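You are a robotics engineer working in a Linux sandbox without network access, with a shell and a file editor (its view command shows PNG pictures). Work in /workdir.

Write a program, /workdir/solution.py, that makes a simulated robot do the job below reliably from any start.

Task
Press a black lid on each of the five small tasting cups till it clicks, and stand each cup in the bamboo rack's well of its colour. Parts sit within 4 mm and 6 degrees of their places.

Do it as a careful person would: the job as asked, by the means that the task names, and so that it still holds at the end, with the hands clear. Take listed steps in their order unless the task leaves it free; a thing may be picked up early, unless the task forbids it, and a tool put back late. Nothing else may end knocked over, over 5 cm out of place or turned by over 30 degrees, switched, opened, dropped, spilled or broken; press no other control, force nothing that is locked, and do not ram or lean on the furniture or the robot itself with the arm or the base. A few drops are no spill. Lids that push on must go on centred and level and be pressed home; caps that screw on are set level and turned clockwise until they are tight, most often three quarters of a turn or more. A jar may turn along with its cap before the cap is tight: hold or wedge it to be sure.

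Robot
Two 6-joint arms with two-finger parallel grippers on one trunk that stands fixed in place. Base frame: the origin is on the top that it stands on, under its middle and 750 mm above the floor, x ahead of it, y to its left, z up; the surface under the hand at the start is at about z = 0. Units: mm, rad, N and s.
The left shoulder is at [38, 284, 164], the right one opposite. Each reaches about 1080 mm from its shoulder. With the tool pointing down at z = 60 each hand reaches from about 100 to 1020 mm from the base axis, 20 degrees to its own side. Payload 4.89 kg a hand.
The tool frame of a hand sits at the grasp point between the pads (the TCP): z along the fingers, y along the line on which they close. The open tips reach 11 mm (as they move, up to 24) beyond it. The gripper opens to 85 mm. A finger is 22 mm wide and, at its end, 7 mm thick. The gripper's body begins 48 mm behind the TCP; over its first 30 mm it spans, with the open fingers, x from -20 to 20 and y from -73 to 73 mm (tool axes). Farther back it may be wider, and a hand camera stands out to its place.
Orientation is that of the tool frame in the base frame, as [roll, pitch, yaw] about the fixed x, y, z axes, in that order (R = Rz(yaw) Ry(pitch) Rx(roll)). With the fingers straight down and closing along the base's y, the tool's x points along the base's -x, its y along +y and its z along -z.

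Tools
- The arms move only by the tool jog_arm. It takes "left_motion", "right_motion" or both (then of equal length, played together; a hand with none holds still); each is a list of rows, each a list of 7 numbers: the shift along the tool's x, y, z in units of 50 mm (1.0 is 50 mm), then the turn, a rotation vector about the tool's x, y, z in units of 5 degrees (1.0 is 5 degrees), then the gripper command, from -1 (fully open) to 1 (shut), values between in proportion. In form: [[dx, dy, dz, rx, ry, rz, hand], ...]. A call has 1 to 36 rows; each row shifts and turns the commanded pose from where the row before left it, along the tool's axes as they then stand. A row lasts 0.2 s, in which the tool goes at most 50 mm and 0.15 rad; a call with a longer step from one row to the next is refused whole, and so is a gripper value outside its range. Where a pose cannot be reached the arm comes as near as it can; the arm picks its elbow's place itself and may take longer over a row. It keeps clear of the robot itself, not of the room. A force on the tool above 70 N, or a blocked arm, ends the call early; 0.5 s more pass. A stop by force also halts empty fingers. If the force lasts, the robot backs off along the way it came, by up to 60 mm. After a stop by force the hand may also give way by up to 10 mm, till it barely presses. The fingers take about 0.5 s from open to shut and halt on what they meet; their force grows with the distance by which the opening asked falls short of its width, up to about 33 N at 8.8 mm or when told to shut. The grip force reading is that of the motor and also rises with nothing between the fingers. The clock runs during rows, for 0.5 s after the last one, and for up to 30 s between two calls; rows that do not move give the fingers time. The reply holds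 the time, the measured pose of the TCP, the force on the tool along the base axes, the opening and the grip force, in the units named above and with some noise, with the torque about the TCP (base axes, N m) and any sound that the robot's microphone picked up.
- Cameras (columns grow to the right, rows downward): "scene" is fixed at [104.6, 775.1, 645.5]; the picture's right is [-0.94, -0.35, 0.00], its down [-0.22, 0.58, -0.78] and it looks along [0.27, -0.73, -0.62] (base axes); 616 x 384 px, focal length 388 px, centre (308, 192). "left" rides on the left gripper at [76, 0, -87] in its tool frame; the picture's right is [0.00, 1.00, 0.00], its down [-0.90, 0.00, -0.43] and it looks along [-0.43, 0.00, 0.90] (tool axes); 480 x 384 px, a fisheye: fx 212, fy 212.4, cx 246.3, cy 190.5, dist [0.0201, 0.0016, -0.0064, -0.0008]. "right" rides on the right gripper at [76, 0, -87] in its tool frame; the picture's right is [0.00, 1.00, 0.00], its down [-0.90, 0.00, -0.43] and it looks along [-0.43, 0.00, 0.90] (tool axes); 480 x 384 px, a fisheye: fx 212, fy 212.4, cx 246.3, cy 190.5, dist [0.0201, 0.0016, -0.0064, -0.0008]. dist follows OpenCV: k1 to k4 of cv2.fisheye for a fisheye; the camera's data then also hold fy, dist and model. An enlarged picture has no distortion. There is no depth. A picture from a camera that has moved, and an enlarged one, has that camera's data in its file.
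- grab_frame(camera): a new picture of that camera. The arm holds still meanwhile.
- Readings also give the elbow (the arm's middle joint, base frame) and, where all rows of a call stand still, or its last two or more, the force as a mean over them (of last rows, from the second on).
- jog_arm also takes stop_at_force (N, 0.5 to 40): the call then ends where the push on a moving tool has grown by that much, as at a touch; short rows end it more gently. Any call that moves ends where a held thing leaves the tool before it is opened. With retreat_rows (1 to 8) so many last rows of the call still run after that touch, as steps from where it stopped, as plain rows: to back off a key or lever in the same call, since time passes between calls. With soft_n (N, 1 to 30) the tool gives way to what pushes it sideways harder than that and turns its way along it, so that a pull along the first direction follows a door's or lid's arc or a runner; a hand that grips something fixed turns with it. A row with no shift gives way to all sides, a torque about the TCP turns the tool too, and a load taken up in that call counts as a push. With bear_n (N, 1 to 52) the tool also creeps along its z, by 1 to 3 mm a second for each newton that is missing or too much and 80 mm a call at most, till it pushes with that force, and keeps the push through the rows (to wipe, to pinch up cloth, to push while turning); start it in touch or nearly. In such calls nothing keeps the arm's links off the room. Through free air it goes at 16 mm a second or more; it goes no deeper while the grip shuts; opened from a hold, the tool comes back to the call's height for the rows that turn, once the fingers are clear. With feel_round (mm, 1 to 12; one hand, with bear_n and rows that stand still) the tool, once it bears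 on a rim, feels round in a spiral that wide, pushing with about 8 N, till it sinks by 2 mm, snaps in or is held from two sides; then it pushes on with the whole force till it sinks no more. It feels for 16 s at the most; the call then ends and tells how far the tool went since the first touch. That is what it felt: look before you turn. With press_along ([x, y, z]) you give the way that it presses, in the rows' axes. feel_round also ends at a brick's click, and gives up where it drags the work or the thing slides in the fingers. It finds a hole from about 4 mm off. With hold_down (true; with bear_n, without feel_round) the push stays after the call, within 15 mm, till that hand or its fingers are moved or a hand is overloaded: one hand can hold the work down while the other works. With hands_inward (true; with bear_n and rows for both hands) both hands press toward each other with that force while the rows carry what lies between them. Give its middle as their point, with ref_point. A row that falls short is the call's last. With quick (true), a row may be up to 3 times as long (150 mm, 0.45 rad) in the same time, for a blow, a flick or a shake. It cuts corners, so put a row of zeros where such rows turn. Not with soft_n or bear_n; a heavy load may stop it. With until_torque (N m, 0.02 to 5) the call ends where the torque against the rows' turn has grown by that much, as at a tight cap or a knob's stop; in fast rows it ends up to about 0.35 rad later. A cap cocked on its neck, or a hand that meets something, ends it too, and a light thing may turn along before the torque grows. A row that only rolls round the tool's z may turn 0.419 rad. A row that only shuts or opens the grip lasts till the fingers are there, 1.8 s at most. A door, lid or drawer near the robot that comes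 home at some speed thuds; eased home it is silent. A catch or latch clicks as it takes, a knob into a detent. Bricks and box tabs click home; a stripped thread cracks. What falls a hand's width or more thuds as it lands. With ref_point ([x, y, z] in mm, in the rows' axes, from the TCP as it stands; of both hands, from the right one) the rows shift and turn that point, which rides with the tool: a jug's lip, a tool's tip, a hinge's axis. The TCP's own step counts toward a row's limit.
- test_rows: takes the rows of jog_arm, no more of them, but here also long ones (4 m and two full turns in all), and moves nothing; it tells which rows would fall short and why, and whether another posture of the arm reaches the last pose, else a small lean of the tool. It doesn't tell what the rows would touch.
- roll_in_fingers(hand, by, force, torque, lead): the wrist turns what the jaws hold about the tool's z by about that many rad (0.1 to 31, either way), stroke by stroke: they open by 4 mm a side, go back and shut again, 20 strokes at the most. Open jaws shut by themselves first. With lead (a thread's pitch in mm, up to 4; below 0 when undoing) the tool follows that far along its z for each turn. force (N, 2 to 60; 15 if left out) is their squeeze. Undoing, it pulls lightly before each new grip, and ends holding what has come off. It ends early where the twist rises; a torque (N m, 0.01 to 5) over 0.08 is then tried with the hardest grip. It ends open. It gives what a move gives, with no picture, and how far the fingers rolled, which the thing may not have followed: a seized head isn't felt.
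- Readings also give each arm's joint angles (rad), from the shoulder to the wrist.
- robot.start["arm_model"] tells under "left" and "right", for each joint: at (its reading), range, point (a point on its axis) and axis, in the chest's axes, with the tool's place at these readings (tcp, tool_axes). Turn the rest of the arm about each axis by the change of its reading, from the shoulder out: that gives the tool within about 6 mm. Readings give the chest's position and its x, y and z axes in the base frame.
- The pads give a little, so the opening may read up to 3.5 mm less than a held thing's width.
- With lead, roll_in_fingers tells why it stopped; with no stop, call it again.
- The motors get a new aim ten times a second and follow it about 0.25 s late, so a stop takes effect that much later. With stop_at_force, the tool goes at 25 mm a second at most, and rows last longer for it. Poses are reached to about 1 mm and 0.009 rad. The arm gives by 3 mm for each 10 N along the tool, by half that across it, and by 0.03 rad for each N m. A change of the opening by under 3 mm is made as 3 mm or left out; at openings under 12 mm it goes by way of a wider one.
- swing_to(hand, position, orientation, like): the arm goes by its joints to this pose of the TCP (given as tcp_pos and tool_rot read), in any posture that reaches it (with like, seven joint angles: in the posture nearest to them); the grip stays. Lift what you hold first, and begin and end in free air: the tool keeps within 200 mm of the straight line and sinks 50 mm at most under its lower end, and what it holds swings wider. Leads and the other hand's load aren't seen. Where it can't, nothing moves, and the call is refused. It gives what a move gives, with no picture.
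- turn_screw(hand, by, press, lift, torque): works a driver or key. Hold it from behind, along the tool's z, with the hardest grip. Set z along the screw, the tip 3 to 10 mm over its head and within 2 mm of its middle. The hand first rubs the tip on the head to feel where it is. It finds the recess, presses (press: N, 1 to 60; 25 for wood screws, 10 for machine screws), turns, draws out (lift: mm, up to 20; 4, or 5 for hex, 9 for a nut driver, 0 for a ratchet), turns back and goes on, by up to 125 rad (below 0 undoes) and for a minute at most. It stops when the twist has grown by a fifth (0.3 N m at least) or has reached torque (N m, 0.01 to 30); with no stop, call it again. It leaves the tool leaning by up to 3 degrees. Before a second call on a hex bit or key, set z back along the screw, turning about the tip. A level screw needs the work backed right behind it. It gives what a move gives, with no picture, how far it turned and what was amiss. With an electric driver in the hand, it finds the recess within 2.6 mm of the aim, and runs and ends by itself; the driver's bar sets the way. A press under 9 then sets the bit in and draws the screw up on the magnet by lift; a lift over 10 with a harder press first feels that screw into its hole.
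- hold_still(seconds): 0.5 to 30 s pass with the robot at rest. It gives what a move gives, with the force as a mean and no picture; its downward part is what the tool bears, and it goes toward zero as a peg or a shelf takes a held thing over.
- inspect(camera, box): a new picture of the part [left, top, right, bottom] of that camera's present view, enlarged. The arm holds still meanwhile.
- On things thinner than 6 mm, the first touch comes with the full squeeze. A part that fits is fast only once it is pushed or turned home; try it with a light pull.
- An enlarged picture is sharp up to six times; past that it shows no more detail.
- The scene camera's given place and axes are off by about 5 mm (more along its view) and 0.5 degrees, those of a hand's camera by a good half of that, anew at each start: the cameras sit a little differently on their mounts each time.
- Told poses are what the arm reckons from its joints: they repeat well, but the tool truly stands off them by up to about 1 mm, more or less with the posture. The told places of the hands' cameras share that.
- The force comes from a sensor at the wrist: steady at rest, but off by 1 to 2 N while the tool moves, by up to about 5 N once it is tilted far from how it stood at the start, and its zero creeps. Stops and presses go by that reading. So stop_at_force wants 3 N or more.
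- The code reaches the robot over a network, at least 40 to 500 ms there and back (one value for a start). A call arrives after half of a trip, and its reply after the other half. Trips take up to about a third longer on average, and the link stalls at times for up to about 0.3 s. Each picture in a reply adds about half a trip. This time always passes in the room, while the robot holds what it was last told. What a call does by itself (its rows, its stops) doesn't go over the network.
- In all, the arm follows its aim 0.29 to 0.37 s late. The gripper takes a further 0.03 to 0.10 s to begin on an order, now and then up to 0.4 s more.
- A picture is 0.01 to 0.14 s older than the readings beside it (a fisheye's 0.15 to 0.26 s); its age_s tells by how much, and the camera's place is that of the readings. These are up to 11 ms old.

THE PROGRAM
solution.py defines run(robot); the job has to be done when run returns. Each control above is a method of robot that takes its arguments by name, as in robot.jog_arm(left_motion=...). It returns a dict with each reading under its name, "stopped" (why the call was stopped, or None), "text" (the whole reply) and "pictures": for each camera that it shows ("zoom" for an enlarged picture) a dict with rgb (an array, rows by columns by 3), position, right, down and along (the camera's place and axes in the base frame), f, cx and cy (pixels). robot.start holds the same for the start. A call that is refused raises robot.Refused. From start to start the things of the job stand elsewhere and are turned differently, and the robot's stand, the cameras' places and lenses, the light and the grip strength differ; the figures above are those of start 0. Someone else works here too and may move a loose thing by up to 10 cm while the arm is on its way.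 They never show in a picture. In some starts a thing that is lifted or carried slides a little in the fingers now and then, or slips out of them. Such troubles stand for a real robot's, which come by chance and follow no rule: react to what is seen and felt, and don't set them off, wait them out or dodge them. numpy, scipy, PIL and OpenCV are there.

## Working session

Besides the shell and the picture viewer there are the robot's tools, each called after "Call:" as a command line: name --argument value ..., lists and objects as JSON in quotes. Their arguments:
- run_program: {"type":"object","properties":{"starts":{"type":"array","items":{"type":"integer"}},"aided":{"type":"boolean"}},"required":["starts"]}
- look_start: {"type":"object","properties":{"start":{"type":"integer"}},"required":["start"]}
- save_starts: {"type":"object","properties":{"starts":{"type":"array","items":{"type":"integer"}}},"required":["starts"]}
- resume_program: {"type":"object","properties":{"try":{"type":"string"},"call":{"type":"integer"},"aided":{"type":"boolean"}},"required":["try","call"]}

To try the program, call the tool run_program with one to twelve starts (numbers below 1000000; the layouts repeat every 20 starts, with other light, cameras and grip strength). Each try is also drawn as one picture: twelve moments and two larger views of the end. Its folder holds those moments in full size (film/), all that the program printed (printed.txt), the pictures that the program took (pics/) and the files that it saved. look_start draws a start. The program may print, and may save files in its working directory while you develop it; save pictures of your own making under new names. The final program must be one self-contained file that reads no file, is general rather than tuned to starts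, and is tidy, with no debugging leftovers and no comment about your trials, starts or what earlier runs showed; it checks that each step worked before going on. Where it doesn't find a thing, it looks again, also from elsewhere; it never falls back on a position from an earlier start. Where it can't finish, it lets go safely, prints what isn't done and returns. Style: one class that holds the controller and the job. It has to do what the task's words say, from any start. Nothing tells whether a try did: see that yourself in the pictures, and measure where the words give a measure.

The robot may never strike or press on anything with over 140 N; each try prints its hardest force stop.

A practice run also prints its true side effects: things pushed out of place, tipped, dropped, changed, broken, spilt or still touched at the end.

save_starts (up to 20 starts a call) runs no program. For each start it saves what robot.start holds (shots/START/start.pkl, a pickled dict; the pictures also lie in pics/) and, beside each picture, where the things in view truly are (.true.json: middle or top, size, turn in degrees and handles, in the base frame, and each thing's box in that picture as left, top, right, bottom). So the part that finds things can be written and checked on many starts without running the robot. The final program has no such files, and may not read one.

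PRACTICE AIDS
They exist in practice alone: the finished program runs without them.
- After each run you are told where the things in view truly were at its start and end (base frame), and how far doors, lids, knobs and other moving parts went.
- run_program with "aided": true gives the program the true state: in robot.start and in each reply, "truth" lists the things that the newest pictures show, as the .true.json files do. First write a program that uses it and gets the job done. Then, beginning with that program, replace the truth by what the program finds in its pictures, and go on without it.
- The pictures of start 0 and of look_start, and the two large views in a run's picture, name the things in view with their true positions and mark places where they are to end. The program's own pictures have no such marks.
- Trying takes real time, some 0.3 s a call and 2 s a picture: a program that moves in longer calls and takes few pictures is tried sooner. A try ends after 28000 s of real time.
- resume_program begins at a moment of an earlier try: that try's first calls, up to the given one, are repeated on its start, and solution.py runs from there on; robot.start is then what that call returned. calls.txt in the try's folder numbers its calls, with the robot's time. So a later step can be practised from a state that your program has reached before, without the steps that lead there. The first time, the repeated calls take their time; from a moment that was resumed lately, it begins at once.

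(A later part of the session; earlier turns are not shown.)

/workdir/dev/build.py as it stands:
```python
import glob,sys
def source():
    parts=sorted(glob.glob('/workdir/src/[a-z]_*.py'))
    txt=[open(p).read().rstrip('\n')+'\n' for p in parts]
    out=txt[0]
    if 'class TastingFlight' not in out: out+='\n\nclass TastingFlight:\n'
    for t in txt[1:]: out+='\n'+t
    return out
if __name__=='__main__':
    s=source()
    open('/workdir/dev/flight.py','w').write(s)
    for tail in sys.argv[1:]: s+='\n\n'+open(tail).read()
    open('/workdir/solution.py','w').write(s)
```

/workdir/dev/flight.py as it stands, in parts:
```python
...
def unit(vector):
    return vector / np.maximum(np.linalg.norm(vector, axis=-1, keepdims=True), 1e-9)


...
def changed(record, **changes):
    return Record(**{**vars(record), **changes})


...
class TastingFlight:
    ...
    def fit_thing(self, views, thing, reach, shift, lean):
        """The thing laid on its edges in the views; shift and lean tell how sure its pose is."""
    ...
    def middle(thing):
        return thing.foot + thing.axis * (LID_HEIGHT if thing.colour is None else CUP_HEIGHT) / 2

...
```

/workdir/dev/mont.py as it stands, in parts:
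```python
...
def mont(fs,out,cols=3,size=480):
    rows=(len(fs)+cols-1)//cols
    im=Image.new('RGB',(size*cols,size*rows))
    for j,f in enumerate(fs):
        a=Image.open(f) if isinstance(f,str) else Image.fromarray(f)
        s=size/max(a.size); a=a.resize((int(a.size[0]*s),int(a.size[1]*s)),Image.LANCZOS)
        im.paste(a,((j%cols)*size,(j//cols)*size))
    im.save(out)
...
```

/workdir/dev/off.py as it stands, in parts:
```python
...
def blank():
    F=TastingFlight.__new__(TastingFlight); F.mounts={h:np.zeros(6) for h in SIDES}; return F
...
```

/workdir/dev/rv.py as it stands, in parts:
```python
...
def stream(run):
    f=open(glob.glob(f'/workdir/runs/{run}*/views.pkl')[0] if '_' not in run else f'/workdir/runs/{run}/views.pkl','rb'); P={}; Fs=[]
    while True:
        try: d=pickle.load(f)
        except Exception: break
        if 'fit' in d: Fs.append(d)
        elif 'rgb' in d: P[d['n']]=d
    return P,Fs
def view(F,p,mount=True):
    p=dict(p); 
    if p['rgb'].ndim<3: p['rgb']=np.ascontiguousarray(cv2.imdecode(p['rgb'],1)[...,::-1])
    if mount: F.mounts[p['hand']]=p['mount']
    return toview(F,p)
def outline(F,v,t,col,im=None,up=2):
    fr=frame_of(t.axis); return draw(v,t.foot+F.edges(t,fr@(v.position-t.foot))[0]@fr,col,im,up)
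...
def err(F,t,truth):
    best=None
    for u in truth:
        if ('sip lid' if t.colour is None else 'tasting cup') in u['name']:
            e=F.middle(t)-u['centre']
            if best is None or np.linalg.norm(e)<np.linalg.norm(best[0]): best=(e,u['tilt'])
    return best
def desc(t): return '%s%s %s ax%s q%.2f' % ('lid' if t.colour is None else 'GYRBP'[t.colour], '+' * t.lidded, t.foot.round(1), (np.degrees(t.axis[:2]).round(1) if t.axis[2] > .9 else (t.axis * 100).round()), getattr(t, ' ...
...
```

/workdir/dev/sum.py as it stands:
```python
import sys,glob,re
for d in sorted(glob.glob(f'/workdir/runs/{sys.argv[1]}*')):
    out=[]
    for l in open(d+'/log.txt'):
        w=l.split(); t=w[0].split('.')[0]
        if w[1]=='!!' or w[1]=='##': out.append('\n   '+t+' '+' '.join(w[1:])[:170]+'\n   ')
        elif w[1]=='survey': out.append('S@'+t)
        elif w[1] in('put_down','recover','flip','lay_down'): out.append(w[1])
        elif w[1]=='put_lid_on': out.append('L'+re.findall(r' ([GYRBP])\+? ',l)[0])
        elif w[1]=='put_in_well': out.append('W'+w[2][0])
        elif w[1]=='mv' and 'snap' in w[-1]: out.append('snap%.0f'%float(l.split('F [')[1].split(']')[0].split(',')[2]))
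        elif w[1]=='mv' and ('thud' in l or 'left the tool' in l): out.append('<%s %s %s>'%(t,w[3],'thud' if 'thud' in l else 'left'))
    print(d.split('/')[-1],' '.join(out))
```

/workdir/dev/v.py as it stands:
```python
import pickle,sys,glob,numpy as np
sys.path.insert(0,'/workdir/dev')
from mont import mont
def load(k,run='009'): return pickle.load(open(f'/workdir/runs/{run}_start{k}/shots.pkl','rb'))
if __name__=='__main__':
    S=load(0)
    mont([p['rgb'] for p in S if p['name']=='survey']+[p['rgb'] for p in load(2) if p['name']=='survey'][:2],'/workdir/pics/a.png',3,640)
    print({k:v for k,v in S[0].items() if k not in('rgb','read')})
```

Call:
run_program --starts '[3,5,6,7,8,9,10,12]' --aided true

```text
start 3: the program ran to its end; ended at 559 s after 402 calls; force stops 0; side effects: none; picture: runs/017_start3/film.png
truly, at the start (base frame, mm): green tasting cup middle [346.0, 44.0, 44.0], turned 46.0 degrees; yellow tasting cup middle [246.0, 121.0, 44.0], turned -24.0 degrees; red tasting cup middle [333.0, 204.0, 44.0], turned 0.0 degrees; blue tasting cup middle [353.0, -98.0, 44.0], turned -4.0 degrees; purple tasting cup middle [242.0, 221.0, 44.0], turned -165.0 degrees; small sip lid middle [408.0, 294.0, 20.0], turned -90.0 degrees; small sip lid middle [525.0, 299.0, 20.0], turned 108.0 degrees; small sip lid middle [234.0, -75.0, 20.0], turned 86.0 degrees; small sip lid middle [531.0, -298.0, 20.0], turned -151.0 degrees; small sip lid middle [268.0, 317.0, 20.0], turned 85.0 degrees; sip flap middle [783.0, 407.0, 162.0], turned to 0.0 degrees (shut 0.0, open 184.0); cup lid middle [797.0, 431.0, 153.0], turned -30.0 degrees; tasting flight leaflet middle [670.0, -14.0, 133.0], turned -92.0 degrees; paper cup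 middle [797.0, 431.0, 75.0], turned -30.0 degrees; bamboo tasting rack middle [458.0, 24.0, 25.0], turned -90.0 degrees; cup lid middle [847.0, -33.0, 153.0], turned 1.0 degrees
truly, at the end (base frame, mm): green tasting cup middle [467.0, 176.0, 50.0], turned 32.0 degrees; yellow tasting cup middle [467.0, 101.0, 50.0], turned -99.0 degrees; red tasting cup middle [468.0, 24.0, 50.0], turned -74.0 degrees; blue tasting cup middle [468.0, -52.0, 50.0], turned 42.0 degrees; purple tasting cup middle [467.0, -128.0, 50.0], turned 150.0 degrees; small sip lid middle [468.0, 24.0, 84.0], turned -179.0 degrees; small sip lid middle [467.0, 176.0, 84.0], turned 49.0 degrees; small sip lid middle [468.0, -52.0, 84.0], turned 146.0 degrees; small sip lid middle [467.0, 101.0, 84.0], turned 118.0 degrees; small sip lid middle [467.0, -128.0, 84.0], turned 40.0 degrees; sip flap middle [783.0, 407.0, 162.0], turned to 0.0 degrees (shut 0.0, open 184.0); cup lid middle [797.0, 431.0, 153.0], turned -30.0 degrees; water jug middle [565.0, -610.0, 95.0], turned -90.0 degrees; sip flap middle [824.0, -330.0, 162.0], turned to 0.0 degrees (shut 0.0, open 184.0); cup lid middle [818.0, -303.0, 153.0], turned 13.0 degrees; paper cup middle [290.0, -520.0, 75.0], turned -105.0 degrees
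truly, parts that move: sip flap turns from 0 (shut) to 184 (open) degrees: 0 at the start, 0 to 0 on the way, 0 at the end; sip flap turns from 0 (shut) to 184 (open) degrees: 0 at the start, 0 to 0 on the way, 0 at the end; sip flap turns from 0 (shut) to 184 (open) degrees: 0 at the start, 0 to 0 on the way, 0 at the end; sip flap turns from 0 (shut) to 184 (open) degrees: 0 at the start, 0 to 0 on the way, 0 at the end; sip flap turns from 0 (shut) to 184 (open) degrees: 0 at the start, 0 to 0 on the way, 0 at the end; sip flap turns from 0 (shut) to 184 (open) degrees: 0 at the start, 0 to 0 on the way, 0 at the end
All five cups are lidded and in their wells.

start 5: the program ran to its end; ended at 613 s after 464 calls; force stops 0; side effects: none; picture: runs/017_start5/film.png
truly, at the start (base frame, mm): green tasting cup middle [252.0, -105.0, 44.0], turned -20.0 degrees; yellow tasting cup middle [342.0, -147.0, 44.0], turned -87.0 degrees; red tasting cup middle [233.0, 142.0, 44.0], turned 114.0 degrees; blue tasting cup middle [228.0, 3.0, 44.0], turned -121.0 degrees; purple tasting cup middle [236.0, 230.0, 44.0], turned 45.0 degrees; small sip lid middle [408.0, 244.0, 20.0], turned -90.0 degrees; small sip lid middle [514.0, 267.0, 20.0], turned 16.0 degrees; small sip lid middle [231.0, -223.0, 20.0], turned 1.0 degrees; small sip lid middle [504.0, -336.0, 20.0], turned -18.0 degrees; small sip lid middle [324.0, 98.0, 20.0], turned 138.0 degrees; cup lid middle [817.0, -267.0, 153.0], turned -12.0 degrees; sip flap middle [811.0, -294.0, 162.0], turned to 0.0 degrees (shut 0.0, open 184.0); sip flap middle [849.0, -135.0, 162.0], turned to 0.0 degrees (shut 0.0, open 184.0); cup lid middle [844.0, -108.0, 153.0], turned 9.0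 degrees; sip flap middle [790.0, 378.0, 162.0], turned to 0.0 degrees (shut 0.0, open 184.0); paper cup middle [817.0, -267.0, 75.0], turned -12.0 degrees
truly, at the end (base frame, mm): green tasting cup middle [467.0, 126.0, 50.0], turned -35.0 degrees; yellow tasting cup middle [467.0, 51.0, 50.0], turned -117.0 degrees; red tasting cup middle [466.0, -26.0, 50.0], turned 173.0 degrees; blue tasting cup middle [467.0, -102.0, 50.0], turned -90.0 degrees; purple tasting cup middle [467.0, -178.0, 50.0], turned 29.0 degrees; small sip lid middle [467.0, -178.0, 84.0], turned -76.0 degrees; small sip lid middle [466.0, -26.0, 84.0], turned 44.0 degrees; small sip lid middle [467.0, 126.0, 84.0], turned -27.0 degrees; small sip lid middle [467.0, 51.0, 84.0], turned -48.0 degrees; small sip lid middle [467.0, -102.0, 84.0], turned 138.0 degrees; sip flap middle [790.0, 378.0, 162.0], turned to 0.0 degrees (shut 0.0, open 184.0); cup lid middle [801.0, 404.0, 153.0], turned -25.0 degrees; sip flap middle [811.0, -294.0, 162.0], turned to 0.0 degrees (shut 0.0, open 184.0); water jug middle [565.0, -660.0, 95.0], turned -90.0 degrees; cup lid middle [817.0, -267.0, 153.0], turned -12.0 degrees; paper cup middle [801.0, 404.0, 75.0], turned -25.0 degrees
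truly, parts that move: sip flap turns from 0 (shut) to 184 (open) degrees: 0 at the start, 0 to 0 on the way, 0 at the end; sip flap turns from 0 (shut) to 184 (open) degrees: 0 at the start, 0 to 0 on the way, 0 at the end; sip flap turns from 0 (shut) to 184 (open) degrees: 0 at the start, 0 to 0 on the way, 0 at the end; sip flap turns from 0 (shut) to 184 (open) degrees: 0 at the start, 0 to 0 on the way, 0 at the end; sip flap turns from 0 (shut) to 184 (open) degrees: 0 at the start, 0 to 0 on the way, 0 at the end
All five cups are lidded and in their wells.

start 6: the program ran to its end; ended at 749 s after 481 calls; force stops 0; side effects: none; picture: runs/017_start6/film.png
truly, at the start (base frame, mm): green tasting cup middle [227.0, -179.0, 44.0], turned -105.0 degrees; yellow tasting cup middle [233.0, 40.0, 44.0], turned -177.0 degrees; red tasting cup middle [280.0, 236.0, 44.0], turned -158.0 degrees; blue tasting cup middle [329.0, -140.0, 44.0], turned 88.0 degrees; purple tasting cup middle [230.0, -43.0, 44.0], turned -119.0 degrees; small sip lid middle [408.0, 244.0, 20.0], turned -90.0 degrees; small sip lid middle [492.0, 250.0, 20.0], turned 111.0 degrees; small sip lid middle [349.0, -273.0, 20.0], turned 46.0 degrees; small sip lid middle [502.0, -317.0, 20.0], turned -146.0 degrees; small sip lid middle [249.0, 121.0, 20.0], turned 177.0 degrees; cup lid middle [832.0, -346.0, 153.0], turned 24.0 degrees; sip flap middle [809.0, 309.0, 162.0], turned to 0.0 degrees (shut 0.0, open 184.0); sip flap middle [843.0, -371.0, 162.0], turned to 0.0 degrees (shut 0.0, open 184.0); sip flap middle [833.0, 175.0, 162.0], turned to 0.0 degrees (shut 0.0, open 184.0); cup lid middle [834.0, 203.0, 153.0], turned -3.0 degrees; cup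 lid middle [814.0, 337.0, 153.0], turned -10.0 degrees
truly, at the end (base frame, mm): green tasting cup middle [467.0, 127.0, 50.0], turned -89.0 degrees; yellow tasting cup middle [467.0, 50.0, 50.0], turned 122.0 degrees; red tasting cup middle [467.0, -26.0, 50.0], turned -173.0 degrees; blue tasting cup middle [466.0, -103.0, 50.0], turned 59.0 degrees; purple tasting cup middle [467.0, -178.0, 50.0], turned -89.0 degrees; small sip lid middle [467.0, -26.0, 84.0], turned -75.0 degrees; small sip lid middle [467.0, -178.0, 84.0], turned 141.0 degrees; small sip lid middle [467.0, 127.0, 84.0], turned 31.0 degrees; small sip lid middle [466.0, -103.0, 84.0], turned -175.0 degrees; small sip lid middle [467.0, 50.0, 84.0], turned 147.0 degrees; sip flap middle [809.0, 309.0, 162.0], turned to 0.0 degrees (shut 0.0, open 184.0); cup lid middle [814.0, 337.0, 153.0], turned -10.0 degrees; cup lid middle [832.0, -346.0, 153.0], turned 24.0 degrees; sip flap middle [843.0, -371.0, 162.0], turned to 0.0 degrees (shut 0.0, open 184.0); water jug middle [565.0, -660.0, 95.0], turned -90.0 degrees; paper cup middle [290.0, -570.0, 75.0], turned -105.0 degrees
truly, parts that move: sip flap turns from 0 (shut) to 184 (open) degrees: 0 at the start, 0 to 0 on the way, 0 at the end; sip flap turns from 0 (shut) to 184 (open) degrees: 0 at the start, 0 to 0 on the way, 0 at the end; sip flap turns from 0 (shut) to 184 (open) degrees: 0 at the start, 0 to 0 on the way, 0 at the end; sip flap turns from 0 (shut) to 184 (open) degrees: 0 at the start, 0 to 0 on the way, 0 at the end; sip flap turns from 0 (shut) to 184 (open) degrees: 0 at the start, 0 to 0 on the way, 0 at the end
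All five cups are lidded and in their wells.

start 7: the program ran to its end; ended at 648 s after 458 calls; force stops 0; side effects: none; picture: runs/017_start7/film.png
truly, at the start (base frame, mm): green tasting cup middle [354.0, -20.0, 44.0], turned -162.0 degrees; yellow tasting cup middle [326.0, -121.0, 44.0], turned 84.0 degrees; red tasting cup middle [309.0, 98.0, 44.0], turned -101.0 degrees; blue tasting cup middle [227.0, -183.0, 44.0], turned 77.0 degrees; purple tasting cup middle [234.0, -12.0, 44.0], turned -98.0 degrees; small sip lid middle [408.0, 244.0, 20.0], turned -90.0 degrees; small sip lid middle [506.0, 321.0, 20.0], turned -127.0 degrees; small sip lid middle [363.0, -358.0, 20.0], turned -134.0 degrees; small sip lid middle [479.0, -306.0, 20.0], turned 96.0 degrees; small sip lid middle [229.0, 212.0, 20.0], turned 26.0 degrees; cup lid middle [804.0, -358.0, 153.0], turned -11.0 degrees; sip flap middle [803.0, 312.0, 162.0], turned to 0.0 degrees (shut 0.0, open 184.0); sip flap middle [799.0, -385.0, 162.0], turned to 0.0 degrees (shut 0.0, open 184.0); tasting flight leaflet middle [670.0, -61.0, 133.0], turned -91.0 degrees; cup lid middle [803.0, 339.0, 153.0], turned -1.0 degrees; bamboo tasting rack middle [458.0, -26.0, 25.0], turned -90.0 degrees
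truly, at the end (base frame, mm): green tasting cup middle [467.0, 126.0, 50.0], turned -162.0 degrees; yellow tasting cup middle [467.0, 49.0, 50.0], turned 129.0 degrees; red tasting cup middle [467.0, -27.0, 50.0], turned -41.0 degrees; blue tasting cup middle [467.0, -102.0, 50.0], turned 15.0 degrees; purple tasting cup middle [467.0, -178.0, 50.0], turned -69.0 degrees; small sip lid middle [467.0, 126.0, 84.0], turned -44.0 degrees; small sip lid middle [467.0, -178.0, 84.0], turned -81.0 degrees; small sip lid middle [467.0, -102.0, 84.0], turned -180.0 degrees; small sip lid middle [467.0, 49.0, 84.0], turned 126.0 degrees; small sip lid middle [467.0, -27.0, 84.0], turned 71.0 degrees; sip flap middle [799.0, -385.0, 162.0], turned to 0.0 degrees (shut 0.0, open 184.0); cup lid middle [804.0, -358.0, 153.0], turned -11.0 degrees; cup lid middle [803.0, 339.0, 153.0], turned -1.0 degrees; sip flap middle [803.0, 312.0, 162.0], turned to 0.0 degrees (shut 0.0, open 184.0); water jug middle [565.0, -660.0, 95.0], turned -90.0 degrees; paper cup middle [290.0, -570.0, 75.0], turned -105.0 degrees
truly, parts that move: sip flap turns from 0 (shut) to 184 (open) degrees: 0 at the start, 0 to 0 on the way, 0 at the end; sip flap turns from 0 (shut) to 184 (open) degrees: 0 at the start, 0 to 0 on the way, 0 at the end; sip flap turns from 0 (shut) to 184 (open) degrees: 0 at the start, 0 to 0 on the way, 0 at the end; sip flap turns from 0 (shut) to 184 (open) degrees: 0 at the start, 0 to 0 on the way, 0 at the end; sip flap turns from 0 (shut) to 184 (open) degrees: 0 at the start, 0 to 0 on the way, 0 at the end
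All five cups are lidded and in their wells.

start 8: the program ran to its end; ended at 794 s after 479 calls; force stops 0; side effects: none; picture: runs/017_start8/film.png
truly, at the start (base frame, mm): green tasting cup middle [227.0, -63.0, 44.0], turned 29.0 degrees; yellow tasting cup middle [365.0, -259.0, 44.0], turned -170.0 degrees; red tasting cup middle [228.0, 63.0, 44.0], turned 82.0 degrees; blue tasting cup middle [304.0, 171.0, 44.0], turned 156.0 degrees; purple tasting cup middle [340.0, 26.0, 44.0], turned 62.0 degrees; small sip lid middle [399.0, 268.0, 20.0], turned -176.0 degrees; small sip lid middle [533.0, 314.0, 20.0], turned -164.0 degrees; small sip lid middle [299.0, -72.0, 20.0], turned 86.0 degrees; small sip lid middle [514.0, -362.0, 20.0], turned -45.0 degrees; small sip lid middle [284.0, 321.0, 20.0], turned 74.0 degrees; tasting flight leaflet middle [670.0, -5.0, 133.0], turned -91.0 degrees; sip flap middle [841.0, 231.0, 162.0], turned to 0.0 degrees (shut 0.0, open 184.0); cup lid middle [843.0, 258.0, 153.0], turned -6.0 degrees; cup lid middle [802.0, 391.0, 153.0], turned -15.0 degrees; sip flap middle [839.0, -330.0, 162.0], turned to 0.0 degrees (shut 0.0, open 184.0); cup lid middle [840.0, -302.0, 153.0], turned -2.0 degrees
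truly, at the end (base frame, mm): green tasting cup middle [468.0, 127.0, 50.0], turned 44.0 degrees; yellow tasting cup middle [467.0, 50.0, 50.0], turned 130.0 degrees; red tasting cup middle [467.0, -27.0, 50.0], turned 112.0 degrees; blue tasting cup middle [468.0, -102.0, 50.0], turned 141.0 degrees; purple tasting cup middle [467.0, -179.0, 50.0], turned 32.0 degrees; small sip lid middle [468.0, -102.0, 84.0], turned 154.0 degrees; small sip lid middle [468.0, 127.0, 84.0], turned -179.0 degrees; small sip lid middle [467.0, -179.0, 84.0], turned 41.0 degrees; small sip lid middle [467.0, 50.0, 84.0], turned -76.0 degrees; small sip lid middle [467.0, -27.0, 84.0], turned 119.0 degrees; cup lid middle [802.0, 391.0, 153.0], turned -15.0 degrees; sip flap middle [839.0, -330.0, 162.0], turned to 0.0 degrees (shut 0.0, open 184.0); water jug middle [565.0, -660.0, 95.0], turned -90.0 degrees; cup lid middle [840.0, -302.0, 153.0], turned -2.0 degrees; cup lid middle [843.0, 258.0, 153.0], turned -6.0 degrees; paper cup middle [802.0, 391.0, 75.0], turned -15.0 degrees
truly, parts that move: sip flap turns from 0 (shut) to 184 (open) degrees: 0 at the start, 0 to 0 on the way, 0 at the end; sip flap turns from 0 (shut) to 184 (open) degrees: 0 at the start, 0 to 0 on the way, 0 at the end; sip flap turns from 0 (shut) to 184 (open) degrees: 0 at the start, 0 to 0 on the way, 0 at the end; sip flap turns from 0 (shut) to 184 (open) degrees: 0 at the start, 0 to 0 on the way, 0 at the end; sip flap turns from 0 (shut) to 184 (open) degrees: 0 at the start, 0 to 0 on the way, 0 at the end
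All five cups are lidded and in their wells.

start 9: the program ran to its end; ended at 1024 s after 628 calls; force stops 0; side effects: none; picture: runs/017_start9/film.png
truly, at the start (base frame, mm): green tasting cup middle [283.0, -8.0, 44.0], turned 53.0 degrees; yellow tasting cup middle [268.0, -132.0, 44.0], turned -156.0 degrees; red tasting cup middle [226.0, 283.0, 44.0], turned -1.0 degrees; blue tasting cup middle [265.0, -287.0, 44.0], turned -9.0 degrees; purple tasting cup middle [275.0, 67.0, 44.0], turned -1.0 degrees; small sip lid middle [408.0, 244.0, 20.0], turned -90.0 degrees; small sip lid middle [478.0, 302.0, 20.0], turned 138.0 degrees; small sip lid middle [345.0, -278.0, 20.0], turned 22.0 degrees; small sip lid middle [413.0, -362.0, 20.0], turned -171.0 degrees; small sip lid middle [310.0, 351.0, 20.0], turned 111.0 degrees; cup lid middle [788.0, -339.0, 153.0], turned 16.0 degrees; cup lid middle [790.0, 385.0, 153.0], turned 21.0 degrees; sip flap middle [796.0, -366.0, 162.0], turned to 0.0 degrees (shut 0.0, open 184.0); sip flap middle [800.0, 359.0, 162.0], turned to 0.0 degrees (shut 0.0, open 184.0); sip flap middle [846.0, -181.0, 162.0], turned to 0.0 degrees (shut 0.0, open 184.0); cup lid middle [845.0, -153.0, 153.0], turned 2.0 degrees
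truly, at the end (base frame, mm): green tasting cup middle [468.0, 126.0, 50.0], turned 128.0 degrees; yellow tasting cup middle [467.0, 50.0, 50.0], turned -65.0 degrees; red tasting cup middle [467.0, -27.0, 50.0], turned 90.0 degrees; blue tasting cup middle [468.0, -102.0, 50.0], turned 20.0 degrees; purple tasting cup middle [466.0, -178.0, 50.0], turned -47.0 degrees; small sip lid middle [466.0, -178.0, 84.0], turned 165.0 degrees; small sip lid middle [468.0, 126.0, 84.0], turned -117.0 degrees; small sip lid middle [468.0, -102.0, 84.0], turned -20.0 degrees; small sip lid middle [467.0, 50.0, 84.0], turned -80.0 degrees; small sip lid middle [467.0, -27.0, 84.0], turned 126.0 degrees; cup lid middle [790.0, 385.0, 153.0], turned 21.0 degrees; sip flap middle [796.0, -366.0, 162.0], turned to 0.0 degrees (shut 0.0, open 184.0); cup lid middle [788.0, -339.0, 153.0], turned 16.0 degrees; sip flap middle [800.0, 359.0, 162.0], turned to 0.0 degrees (shut 0.0, open 184.0); water jug middle [565.0, -660.0, 95.0], turned -90.0 degrees; paper cup middle [790.0, 385.0, 75.0], turned 21.0 degrees
truly, parts that move: sip flap turns from 0 (shut) to 184 (open) degrees: 0 at the start, 0 to 0 on the way, 0 at the end; sip flap turns from 0 (shut) to 184 (open) degrees: 0 at the start, 0 to 0 on the way, 0 at the end; sip flap turns from 0 (shut) to 184 (open) degrees: 0 at the start, 0 to 0 on the way, 0 at the end; sip flap turns from 0 (shut) to 184 (open) degrees: 0 at the start, 0 to 0 on the way, 0 at the end; sip flap turns from 0 (shut) to 184 (open) degrees: 0 at the start, 0 to 0 on the way, 0 at the end
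Looking again: a thing is not where it was
Looking again: a thing does not come to rest where it should
All five cups are lidded and in their wells.

start 10: the program ran to its end; ended at 871 s after 537 calls; force stops 0; side effects: none; picture: runs/017_start10/film.png
truly, at the start (base frame, mm): green tasting cup middle [310.0, -80.0, 44.0], turned -32.0 degrees; yellow tasting cup middle [229.0, 41.0, 44.0], turned -116.0 degrees; red tasting cup middle [316.0, 86.0, 44.0], turned -19.0 degrees; blue tasting cup middle [277.0, -265.0, 44.0], turned 36.0 degrees; purple tasting cup middle [232.0, 135.0, 44.0], turned -149.0 degrees; small sip lid middle [408.0, 244.0, 20.0], turned -90.0 degrees; small sip lid middle [508.0, 318.0, 20.0], turned 158.0 degrees; small sip lid middle [260.0, -175.0, 20.0], turned -67.0 degrees; small sip lid middle [512.0, -302.0, 20.0], turned 131.0 degrees; small sip lid middle [226.0, 278.0, 20.0], turned -26.0 degrees; sip flap middle [828.0, 346.0, 162.0], turned to 0.0 degrees (shut 0.0, open 184.0); cup lid middle [831.0, 374.0, 153.0], turned -6.0 degrees; cup lid middle [839.0, 232.0, 153.0], turned 20.0 degrees; paper cup middle [831.0, 374.0, 75.0], turned -6.0 degrees; tasting flight leaflet middle [660.0, -40.0, 133.0], turned -90.0 degrees; paper cup middle [839.0, 232.0, 75.0], turned 20.0 degrees
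truly, at the end (base frame, mm): green tasting cup middle [467.0, 126.0, 50.0], turned 13.0 degrees; yellow tasting cup middle [467.0, 51.0, 50.0], turned 170.0 degrees; red tasting cup middle [467.0, -26.0, 50.0], turned -19.0 degrees; blue tasting cup middle [467.0, -103.0, 50.0], turned 66.0 degrees; purple tasting cup middle [467.0, -178.0, 50.0], turned 77.0 degrees; small sip lid middle [467.0, -26.0, 84.0], turned -105.0 degrees; small sip lid middle [467.0, -178.0, 84.0], turned 37.0 degrees; small sip lid middle [467.0, -103.0, 84.0], turned -127.0 degrees; small sip lid middle [467.0, 126.0, 84.0], turned -175.0 degrees; small sip lid middle [467.0, 51.0, 84.0], turned -86.0 degrees; sip flap middle [828.0, 346.0, 162.0], turned to 0.0 degrees (shut 0.0, open 184.0); cup lid middle [831.0, 374.0, 153.0], turned -6.0 degrees; water jug middle [565.0, -660.0, 95.0], turned -90.0 degrees; sip flap middle [847.0, -363.0, 162.0], turned to 0.0 degrees (shut 0.0, open 184.0); cup lid middle [841.0, -336.0, 153.0], turned 13.0 degrees; paper cup middle [290.0, -570.0, 75.0], turned -105.0 degrees
truly, parts that move: sip flap turns from 0 (shut) to 184 (open) degrees: 0 at the start, 0 to 0 on the way, 0 at the end; sip flap turns from 0 (shut) to 184 (open) degrees: 0 at the start, 0 to 0 on the way, 0 at the end; sip flap turns from 0 (shut) to 184 (open) degrees: 0 at the start, 0 to 0 on the way, 0 at the end; sip flap turns from 0 (shut) to 184 (open) degrees: 0 at the start, 0 to 0 on the way, 0 at the end; sip flap turns from 0 (shut) to 184 (open) degrees: 0 at the start, 0 to 0 on the way, 0 at the end; sip flap turns from 0 (shut) to 184 (open) degrees: 0 at the start, 0 to 0 on the way, 0 at the end; sip flap turns from 0 (shut) to 184 (open) degrees: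 0 at the start, 0 to 0 on the way, 0 at the end
Looking again: a thing is not where it was
All five cups are lidded and in their wells.

start 12: the program ran to its end; ended at 852 s after 502 calls; force stops 0; side effects: none; picture: runs/017_start12/film.png
truly, at the start (base frame, mm): green tasting cup middle [235.0, -104.0, 44.0], turned -169.0 degrees; yellow tasting cup middle [287.0, -191.0, 44.0], turned 57.0 degrees; red tasting cup middle [279.0, 350.0, 44.0], turned 120.0 degrees; blue tasting cup middle [228.0, 33.0, 44.0], turned 56.0 degrees; purple tasting cup middle [279.0, 161.0, 44.0], turned 42.0 degrees; small sip lid middle [407.0, 285.0, 20.0], turned 17.0 degrees; small sip lid middle [508.0, 238.0, 20.0], turned 52.0 degrees; small sip lid middle [333.0, -338.0, 20.0], turned 149.0 degrees; small sip lid middle [501.0, -310.0, 20.0], turned 60.0 degrees; small sip lid middle [314.0, 81.0, 20.0], turned -179.0 degrees; tasting flight leaflet middle [674.0, -58.0, 133.0], turned -92.0 degrees; cup lid middle [803.0, 226.0, 153.0], turned 6.0 degrees; bamboo tasting rack middle [458.0, -26.0, 25.0], turned -90.0 degrees; cup lid middle [846.0, 367.0, 153.0], turned 7.0 degrees; sip flap middle [849.0, 340.0, 162.0], turned to 0.0 degrees (shut 0.0, open 184.0); cup lid middle [840.0, -147.0, 153.0], turned -1.0 degrees
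truly, at the end (base frame, mm): green tasting cup middle [467.0, 125.0, 50.0], turned -107.0 degrees; yellow tasting cup middle [467.0, 50.0, 50.0], turned 42.0 degrees; red tasting cup middle [468.0, -25.0, 50.0], turned 61.0 degrees; blue tasting cup middle [467.0, -103.0, 50.0], turned 86.0 degrees; purple tasting cup middle [467.0, -178.0, 50.0], turned 73.0 degrees; small sip lid middle [467.0, -103.0, 84.0], turned 60.0 degrees; small sip lid middle [468.0, -25.0, 84.0], turned 23.0 degrees; small sip lid middle [467.0, 50.0, 84.0], turned 119.0 degrees; small sip lid middle [467.0, 125.0, 84.0], turned 89.0 degrees; small sip lid middle [467.0, -178.0, 84.0], turned -73.0 degrees; water jug middle [565.0, -660.0, 95.0], turned -90.0 degrees; cup lid middle [846.0, 367.0, 153.0], turned 7.0 degrees; sip flap middle [856.0, -373.0, 162.0], turned to 0.0 degrees (shut 0.0, open 184.0); sip flap middle [849.0, 340.0, 162.0], turned to 0.0 degrees (shut 0.0, open 184.0); cup lid middle [803.0, 226.0, 153.0], turned 6.0 degrees; cup lid middle [854.0, -345.0, 153.0], turned 3.0 degrees
truly, parts that move: sip flap turns from 0 (shut) to 184 (open) degrees: 0 at the start, 0 to 0 on the way, 0 at the end; sip flap turns from 0 (shut) to 184 (open) degrees: 0 at the start, 0 to 0 on the way, 0 at the end; sip flap turns from 0 (shut) to 184 (open) degrees: 0 at the start, 0 to 0 on the way, 0 at the end; sip flap turns from 0 (shut) to 184 (open) degrees: 0 at the start, 0 to 0 on the way, 0 at the end; sip flap turns from 0 (shut) to 184 (open) degrees: 0 at the start, 0 to 0 on the way, 0 at the end
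All five cups are lidded and in their wells.
```

```bash
cd /workdir; python3 dev/sum.py 017
```

```text
017_start10 S@8 put_down put_down LB snap28 LY snap15 LR snap16 LG 
   412 !! look a thing is not where it was pic 93 ['lid [ 519.2 -305.6 12.1] ax[ 0.1 -0.1] q0.08', 'lid [ 501.5 -295.7 12. ] ax[ 0.1 -0.1] q0.08']
    recover S@420 LG snap18 LP snap23 WG WR WB WY WP S@793
017_start12 S@8 put_down put_down put_down LP snap16 LY snap11 LR snap19 LB snap13 LG snap12 WY WP WG WR WB S@768
017_start3 S@7 LP snap16 LR snap24 LB snap17 LG snap11 LY snap15 WG WY WR WB WP S@502
017_start5 S@7 put_down put_down put_down LB snap10 LG snap16 LP snap10 LY snap10 LR snap17 WG WY WR WP WB S@555
017_start6 S@7 <187 grip left> put_down put_down put_down LY snap19 LG snap16 LR snap18 LB snap9 LP snap18 WR WB WG WY WP S@686
017_start7 S@7 put_down <198 grip left> put_down LR snap16 LB snap23 LY snap21 LG snap19 LP snap20 WG WY WR WP WB S@587
017_start8 S@8 put_down put_down put_down LP snap20 LB snap16 LY snap16 LR snap14 LG snap12 WB WP WG WY WR S@722
017_start9 S@8 put_down put_down LB 
   243 !! look a thing is not where it was pic 56 ['lid [ 348. -270.1 12. ] ax[ 0.1 -0.1] q0.05', 'lid [ 349.7 -264.4 11.9] ax[ 0.1 -0.1] q0.07']
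    recover S@252 LB snap20 LR snap17 LP 
   513 !! lower a thing does not come to rest where it should pic 118 ['lid [270. 74.2 61.7] ax[ 12.5 -20.1] q0.33', 'lid [270.3 74.5 59.8] ax[ 22. -39. 89.] q0.32', 'lid [274.4
    recover put_down S@540 LP snap21 LY snap16 LG snap19 WG WY WP WR WB S@956
```

```bash
cd /workdir; cp solution.py dev/sol_v017.py; awk -v a=480 -v b=540 '$1>=a && $1<=b' runs/017_start9/log.txt | cut -c1-220; cd dev; python3 rv.py 017_start9 [113,114,115,116,117,118] 3 480
```

```text
 484.2    look_in_hand p113 lid [274.5  66.6  79.9] ax[0.2 0. ] q0.63 err[ 0.5 -1.4 -2.6] t1 [63] lid [-1.2  0.  24. ] ax[  -3.    0. -100.] q0.63
 488.9      mv l lower [274.3, 68.0, 93.0] F [0.0, 0.4, 1.0] op 57.8 ask 53.5 17.5 stopped in row 10 (left hand): the force on the tool changed 
 488.9    look_in_hand p114 lid [275.2  66.2  69. ] ax[ 0.3 -0.3] q0.60 err[ 0.3 -1.9 -2.5] t1 [30 31 37 29 32 29 33 57] lid [-1.5 -0.1 24. ] ax[  -3.    0. -100.] q0.60
 494.2    look_in_hand p115 lid [275.2  66.4  81. ] ax[ 0.2 -0.3] q0.54 err[ 1.2 -1.7 -2.5] t1 [31 28 38 30 29 27 35 55] lid [-1.3  0.1 24.3] ax[  -3.    0. -100.] q0.54
 500.2      mv l lower [273.4, 68.4, 93.0] F [0.2, 0.4, 1.0] op 57.8 ask 53.5 18.1 stopped in row 10 (left hand): the force on the tool changed 
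 500.2    look_in_hand p116 lid [274.5  66.5  69.2] ax[ 0.3 -0. ] q0.57 err[ 0.5 -1.5 -2.3] t1 [29 34 55 29 31 25 33 56] lid [-1.3  0.1 23.9] ax[  -4.    0. -100.] q0.57
 505.5    look_in_hand p117 lid [274.5  66.9  81. ] ax[ 0.3 -0.2] q0.56 err[ 0.5 -1.1 -2.5] t1 [32 32 30 29 29 32 33 55] lid [-1.1 -0.1 23.9] ax[  -4.    0. -100.] q0.56
 510.0      mv l lower [273.7, 68.9, 93.1] F [0.3, 0.7, 0.9] op 57.8 ask 53.5 17.6 stopped in row 10 (left hand): the force on the tool changed 
 510.0    look_in_hand p118 lid [274.6  66.9  69.1] ax[ 0.6 -0.4] q0.57 err[ 0.6 -1.2 -2.4] t1 [28 28 30 26 34 33 32 62] lid [-1.3 -0.2 24.1] ax[  -5.    0. -100.] q0.57
 513.5 !! lower a thing does not come to rest where it should pic 118 ['lid [270.   74.2  61.7] ax[ 12.5 -20.1] q0.33', 'lid [270.3  74.5  59.8] ax[ 22. -39.  89.] q0.32', 'lid [274.4  67.1  70.6] ax[-0.  1.] q0.62']
 513.5 recover
 513.5    look_in_hand p119 lid [274.5  67.   80.3] ax[ 0.6 -0.2] q0.59 err[ 0.6 -1.1 -3.2] t1 [38 31 36 32 34 26 34 62] lid [-1.  -0.2 24.2] ax[  -4.    1. -100.] q0.59
 513.5 put_down left
 513.5    look_in_hand p120 lid [274.5  67.   80.2] ax[ 0.5 -0.4] q0.55 err[ 0.6 -1.1 -2.3] t1 [33 28 33 30 27 27 32 51] lid [-1.  -0.2 24.3] ax[  -4.    0. -100.] q0.55
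 513.5    choose left (array([345.4, 143.1,  36.3]), array([15., -3.]), 'room 16.1')
 521.3    look_in_hand p121 lid [346.6 143.9 118.2] ax[-0.1 -0.4] q0.69 err[ 0.6 -0.1 -2.3] t1 [69] lid [-0.5  0.  23.5] ax[  -4.   -0. -100.] q0.69
 521.3 lower left [347.4 143.4  12. ] 16.0 6.0 0.0
 524.1    look_in_hand p122 lid [347.4 142.3  22.5] ax[-1.9  0.3] q0.74 err[ 0.1  0.4 -1. ] t1 [74] lid [-0.2 -0.3 22.3] ax[  -2.    1. -100.] q0.74
 528.5      mv l lower [346.6, 143.5, 33.5] F [0.1, 0.6, 0.1] op 57.8 ask 53.5 17.3 stopped in row 8 (left hand): the force on the tool changed  
 528.5    look_in_hand p123 lid [347.2 143.7  11.3] ax[-0.7  0.2] q0.76 err[ 0.1 -0.3 -1.2] t0 [76] lid [-0.2  0.1 22.2] ax[  -1.    0. -100.] q0.76
 530.7      mv l grip [346.6, 143.5, 33.5] F [-0.3, 0.6, -0.2] op 69.5 ask 69.8 0.0  
 533.2    look p124 lid [346.4 143.1  11.5] ax[0.2 0.1] q0.84 err[-0.6 -0.9 -1. ] t0 [84] 
 535.4      mv l grip [347.6, 143.9, 139.4] F [-0.2, 1.2, -1.0] op 77.5 ask 77.5 0.2  
```

View /workdir/pics/a.png

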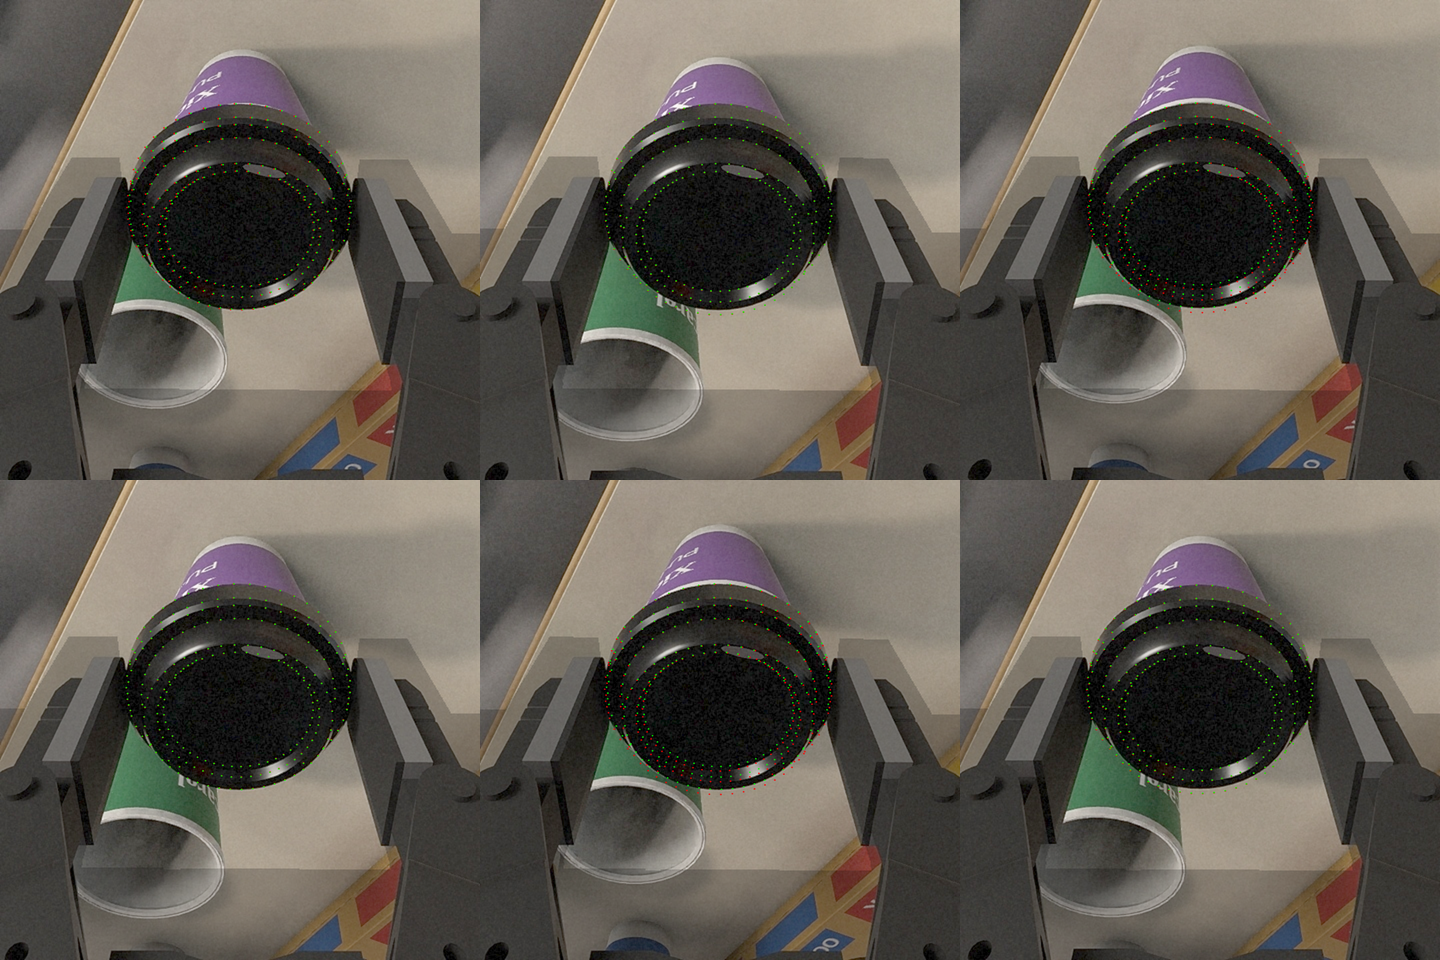

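```bash
cd /workdir/dev; cat off.py; cat > t15.py <<'E'
from rv import *
import itertools
rows=[]
for run in sorted(glob.glob('/workdir/runs/01[67]_*')):
    run=run.split('/')[-1]; P,Fs=stream(run); F=blank(); done=set()
    for f in Fs:
        n=f['fit'][0] if f['fit'] else None
        if f['by']!='look_in_hand' or n in done or n is None: continue
        done.add(n); g=Record(**f['guess']); o=Record(**f['out'])
        if g.colour is not None and not g.lidded: continue
        v=view(F,P[n]); e0=err(F,o,P[n]['truth'])
        if e0 is None or np.linalg.norm(e0[0])>10: continue
        ray=unit(F.middle(g)-v.position)
        outs=[F.fit_thing([v],changed(g,foot=g.foot+d*ray),3.0,(2.,2.,1.),2.) for d in (-2.5,2.5)]
        b=max([o]+outs,key=lambda t:t.quality); e1=err(F,b,P[n]['truth'])
        rows.append((g.colour is None,o.quality,*e0[0],b.quality,*e1[0]))
        if abs(e0[0][2])>1.8 or abs(e1[0][2])>1.8: print(run,n,g.colour,'%.2f'%o.quality,e0[0].round(1),'%.2f'%b.quality,e1[0].round(1))
r=np.array(rows,float); np.set_printoptions(precision=2,suppress=True)
for k in (1,0):
    s=r[r[:,0]==k]; print(k,len(s),s.mean(0),s.std(0),np.abs(s).max(0),s.min(0))
E
time python3 t15.py
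```

```text
import sys; sys.path.insert(0,'/workdir/dev')
import build; open('/workdir/dev/flight.py','w').write(build.source())
import flight; from flight import *
from v import load, mont
def blank():
    F=TastingFlight.__new__(TastingFlight); F.mounts={h:np.zeros(6) for h in SIDES}; return F
def toview(F,p):
    h=p['hand']; t=p['tool']
    v=F.make_view(h,p,(np.array(t[h+'_tcp_pos']),Rotation.from_euler('xyz',t[h+'_tool_rot'])),t[h+'_opening']); v.rgb=p['rgb']; v.src=p; return v
def truth(S):
    T={}
    for p in S:
        for t in (p.get('truth') or p.get('read',{}).get('truth',[])): T[(t['name'],tuple(t['centre']))]=t
    return list(T.values())
def draw(v,pts,col=(0,255,0),im=None,up=2):
    im=cv2.resize((v.rgb*np.where(v.free[...,None]>0,1,.6)).astype(np.uint8),None,fx=up,fy=up,interpolation=cv2.INTER_CUBIC) if im is None else im
    for u in project(v,pts): cv2.circle(im,tuple(int(x) for x in np.clip((u+.5)*up*16-8,-1e5,1e5)),16,col,-1,cv2.LINE_AA,4)
    return im
np.set_printoptions(suppress=True,linewidth=170)
def setup(k,run='010',verbose=False):
    S=load(k,run); F=blank(); F.whites={}; T=truth(S)
    V=[toview(F,p) for p in S if p['name']=='survey']
    F.board,qb=F.find_board(V); F.balance(V); F.rack,qr=F.find_rack(V)
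    r=[t for t in T if 'rack' in t['name']][0]['centre']
    if verbose: print(k,'board',(F.board-[r[0]-70,r[1],0]).round(1),round(qb,2),'rack',(F.rack-[r[0],r[1],0]).round(1),round(qr,2))
    CV=[]
    for h in SIDES:
        C=[toview(F,p) for p in S if p['name']=='calib' and p['hand']==h]; CV+=C
        F.rack,F.mounts[h],q=F.fit_mount(C)
    for v in V+CV: F.mount(v,F.mounts[v.hand])
    F.labels=F.read_labels(CV)
    return F,V,CV,T
016_start14 80 None 0.60 [-0.3 -1.5 -0.2] 0.62 [-0.1 -1.9 -1.9]
016_start14 82 None 0.57 [ 0.2 -1.4 -0.3] 0.60 [ 0.5 -1.8 -2.2]
017_start3 117 4 0.61 [ 0.6 -1.3 -2.3] 0.66 [-0.1 -0.9 -0. ]
017_start9 113 None 0.63 [ 0.5 -1.4 -2.6] 0.63 [ 0.5 -1.4 -2.6]
017_start9 114 None 0.60 [ 0.3 -1.9 -2.5] 0.60 [ 0.3 -2.  -2.7]
017_start9 115 None 0.54 [ 1.2 -1.7 -2.5] 0.55 [ 1.3 -1.8 -2.6]
017_start9 116 None 0.57 [ 0.5 -1.5 -2.3] 0.58 [ 0.3 -1.1 -0.9]
017_start9 117 None 0.56 [ 0.5 -1.1 -2.5] 0.56 [ 0.5 -1.1 -2.5]
017_start9 118 None 0.57 [ 0.6 -1.2 -2.4] 0.58 [ 0.4 -0.7 -0.8]
017_start9 119 None 0.59 [ 0.6 -1.1 -3.2] 0.61 [ 0.4 -0.6 -1.6]
017_start9 120 None 0.55 [ 0.6 -1.1 -2.3] 0.58 [ 0.3 -0.6 -0.7]
017_start9 121 None 0.69 [ 0.6 -0.1 -2.3] 0.76 [ 0.3 -0.3 -1.1]
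1 162 [ 1.    0.73  0.31 -0.27 -0.47  0.74  0.27 -0.26 -0.38] [0.   0.07 0.64 0.82 0.69 0.06 0.64 0.81 0.64] [1.   0.85 2.85 1.93 3.16 0.85 2.74 1.99 2.68] [ 1.    0.54 -1.11 -1.93 -3.16  0.55 -1.02 -1.99 -2.68]
0 150 [ 0.    0.76  0.09 -0.06  0.07  0.76  0.07 -0.04  0.17] [0.   0.05 0.75 0.75 0.53 0.04 0.76 0.76 0.43] [0.   0.85 1.78 2.05 2.27 0.85 1.79 2.09 1.78] [ 0.    0.59 -1.76 -1.61 -2.27  0.6  -1.79 -1.67 -1.78]
real	0m15.682s
user	0m15.601s
sys	0m0.232s
```

```bash
cd /workdir; awk -v a=455 -v b=485 '$1>=a && $1<=b' runs/017_start9/log.txt | cut -c1-220; cd dev; cat > t16.py <<'E'
from rv import *
P,Fs=stream('017_start9'); F=blank(); ims=[]
for n in (111,113):
    v=view(F,P[n]); f=[f for f in Fs if n in f['fit'] and f['by']=='look_in_hand'][0]
    g=Record(**f['guess']); o=Record(**f['out'])
    print(desc(g),desc(o),err(F,g,P[n]['truth']),err(F,o,P[n]['truth']))
    for t in (g,o):
        im=cv2.resize(v.rgb,None,fx=2,fy=2,interpolation=cv2.INTER_CUBIC); im=(255*(im/255.)**0.5).astype(np.uint8)
        ims.append(np.ascontiguousarray(outline(F,v,t,(0,255,0),im)[140:700,200:760]))
mont(ims,'/workdir/pics/a.png',2,600)
E
python3 t16.py
```

```text
 456.5      mv l press [266.8, 232.3, 109.9] F [-0.1, 0.9, 5.7] op 0.0 ask 0.0 19.4  
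 458.1      mv l press [266.9, 232.3, 109.5] F [-0.2, 0.7, 12.9] op 0.0 ask 0.0 20.4  
 459.7      mv l press [267.1, 232.2, 108.0] F [-0.8, 1.4, 16.6] op 0.0 ask 0.0 19.7  snap
 462.0      mv l press [266.2, 232.5, 162.5] F [0.3, 0.9, -0.7] op 0.0 ask 0.0 21.7  
 462.0    look p108 R+ [266.6 232.7  11.5] ax[0.3 0. ] q0.86 err[-0.2 -0.3 -0.5] t0 [86] 
 462.0 put_lid_on lid [407.5 243.4  12. ] ax[0. 0.] q0.84 P [274.5  66.4  12. ] ax[0. 0.] q0.82
 462.0 pick lid [407.5 243.4  12. ] ax[0. 0.] q0.84
 462.0    choose left (array([407.5, 243.4,  33.4]), array([15., -0.]), 'room 19.1')
 465.3    look p109 lid [407.4 243.6  11.7] ax[0.2 0.1] q0.87 err[-0.6 -0.3 -0.8] t0 [87] 
 468.1    look p110 lid [407.8 243.5  11.7] ax[0.2 0.2] q0.84 err[-0.1 -0.5 -0.8] t0 [84] 
 471.0      mv l f [407.6, 243.9, 33.8] F [0.0, 0.6, -0.3] op 72.6 ask 72.0 0.1  
 473.0      mv l grip [407.6, 243.9, 33.7] F [-0.2, 0.8, -0.2] op 57.8 ask 53.5 17.0  
 475.1    choose left (array([274.4,  66.6,  94. ]), array([-60.,  -0.]), 'room 31.3')
 479.7    look_in_hand p111 lid [301.3  18.6 116.8] ax[ 0.6 -0.3] q0.57 err[ 0.4 -1.5 -1.7] t1 [31 32 31 31 33 26 36 58] lid [-1.  -0.3 23.6] ax[  -3.    0. -100.] q0.57
 479.7    look p112 P [274.7  66.6  11.7] ax[-0. -0.] q0.95 err[-0.4 -0.4 -0.3] t0 [95] 
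 479.7 lower left [274.7  66.6  71.7] 75.7340019487253 2.2
 484.2    look_in_hand p113 lid [274.5  66.6  79.9] ax[0.2 0. ] q0.63 err[ 0.5 -1.4 -2.6] t1 [63] lid [-1.2  0.  24. ] ax[  -3.    0. -100.] q0.63
lid [301.1  19.5 118.4] ax[-0.1  0.4] q0.84 lid [301.3  18.6 116.8] ax[ 0.6 -0.3] q0.57 (array([ 0.04633561, -0.40205147, -0.13746052]), 1) (array([ 0.3765061 , -1.45863875, -1.70052761]), 1)
lid [274.1  66.6  80.3] ax[0.3 0.1] q0.57 lid [274.5  66.6  79.9] ax[0.2 0. ] q0.63 (array([ 0.15449765, -1.36235609, -2.1889401 ]), 1) (array([ 0.50429296, -1.40121032, -2.55350952]), 1)
```

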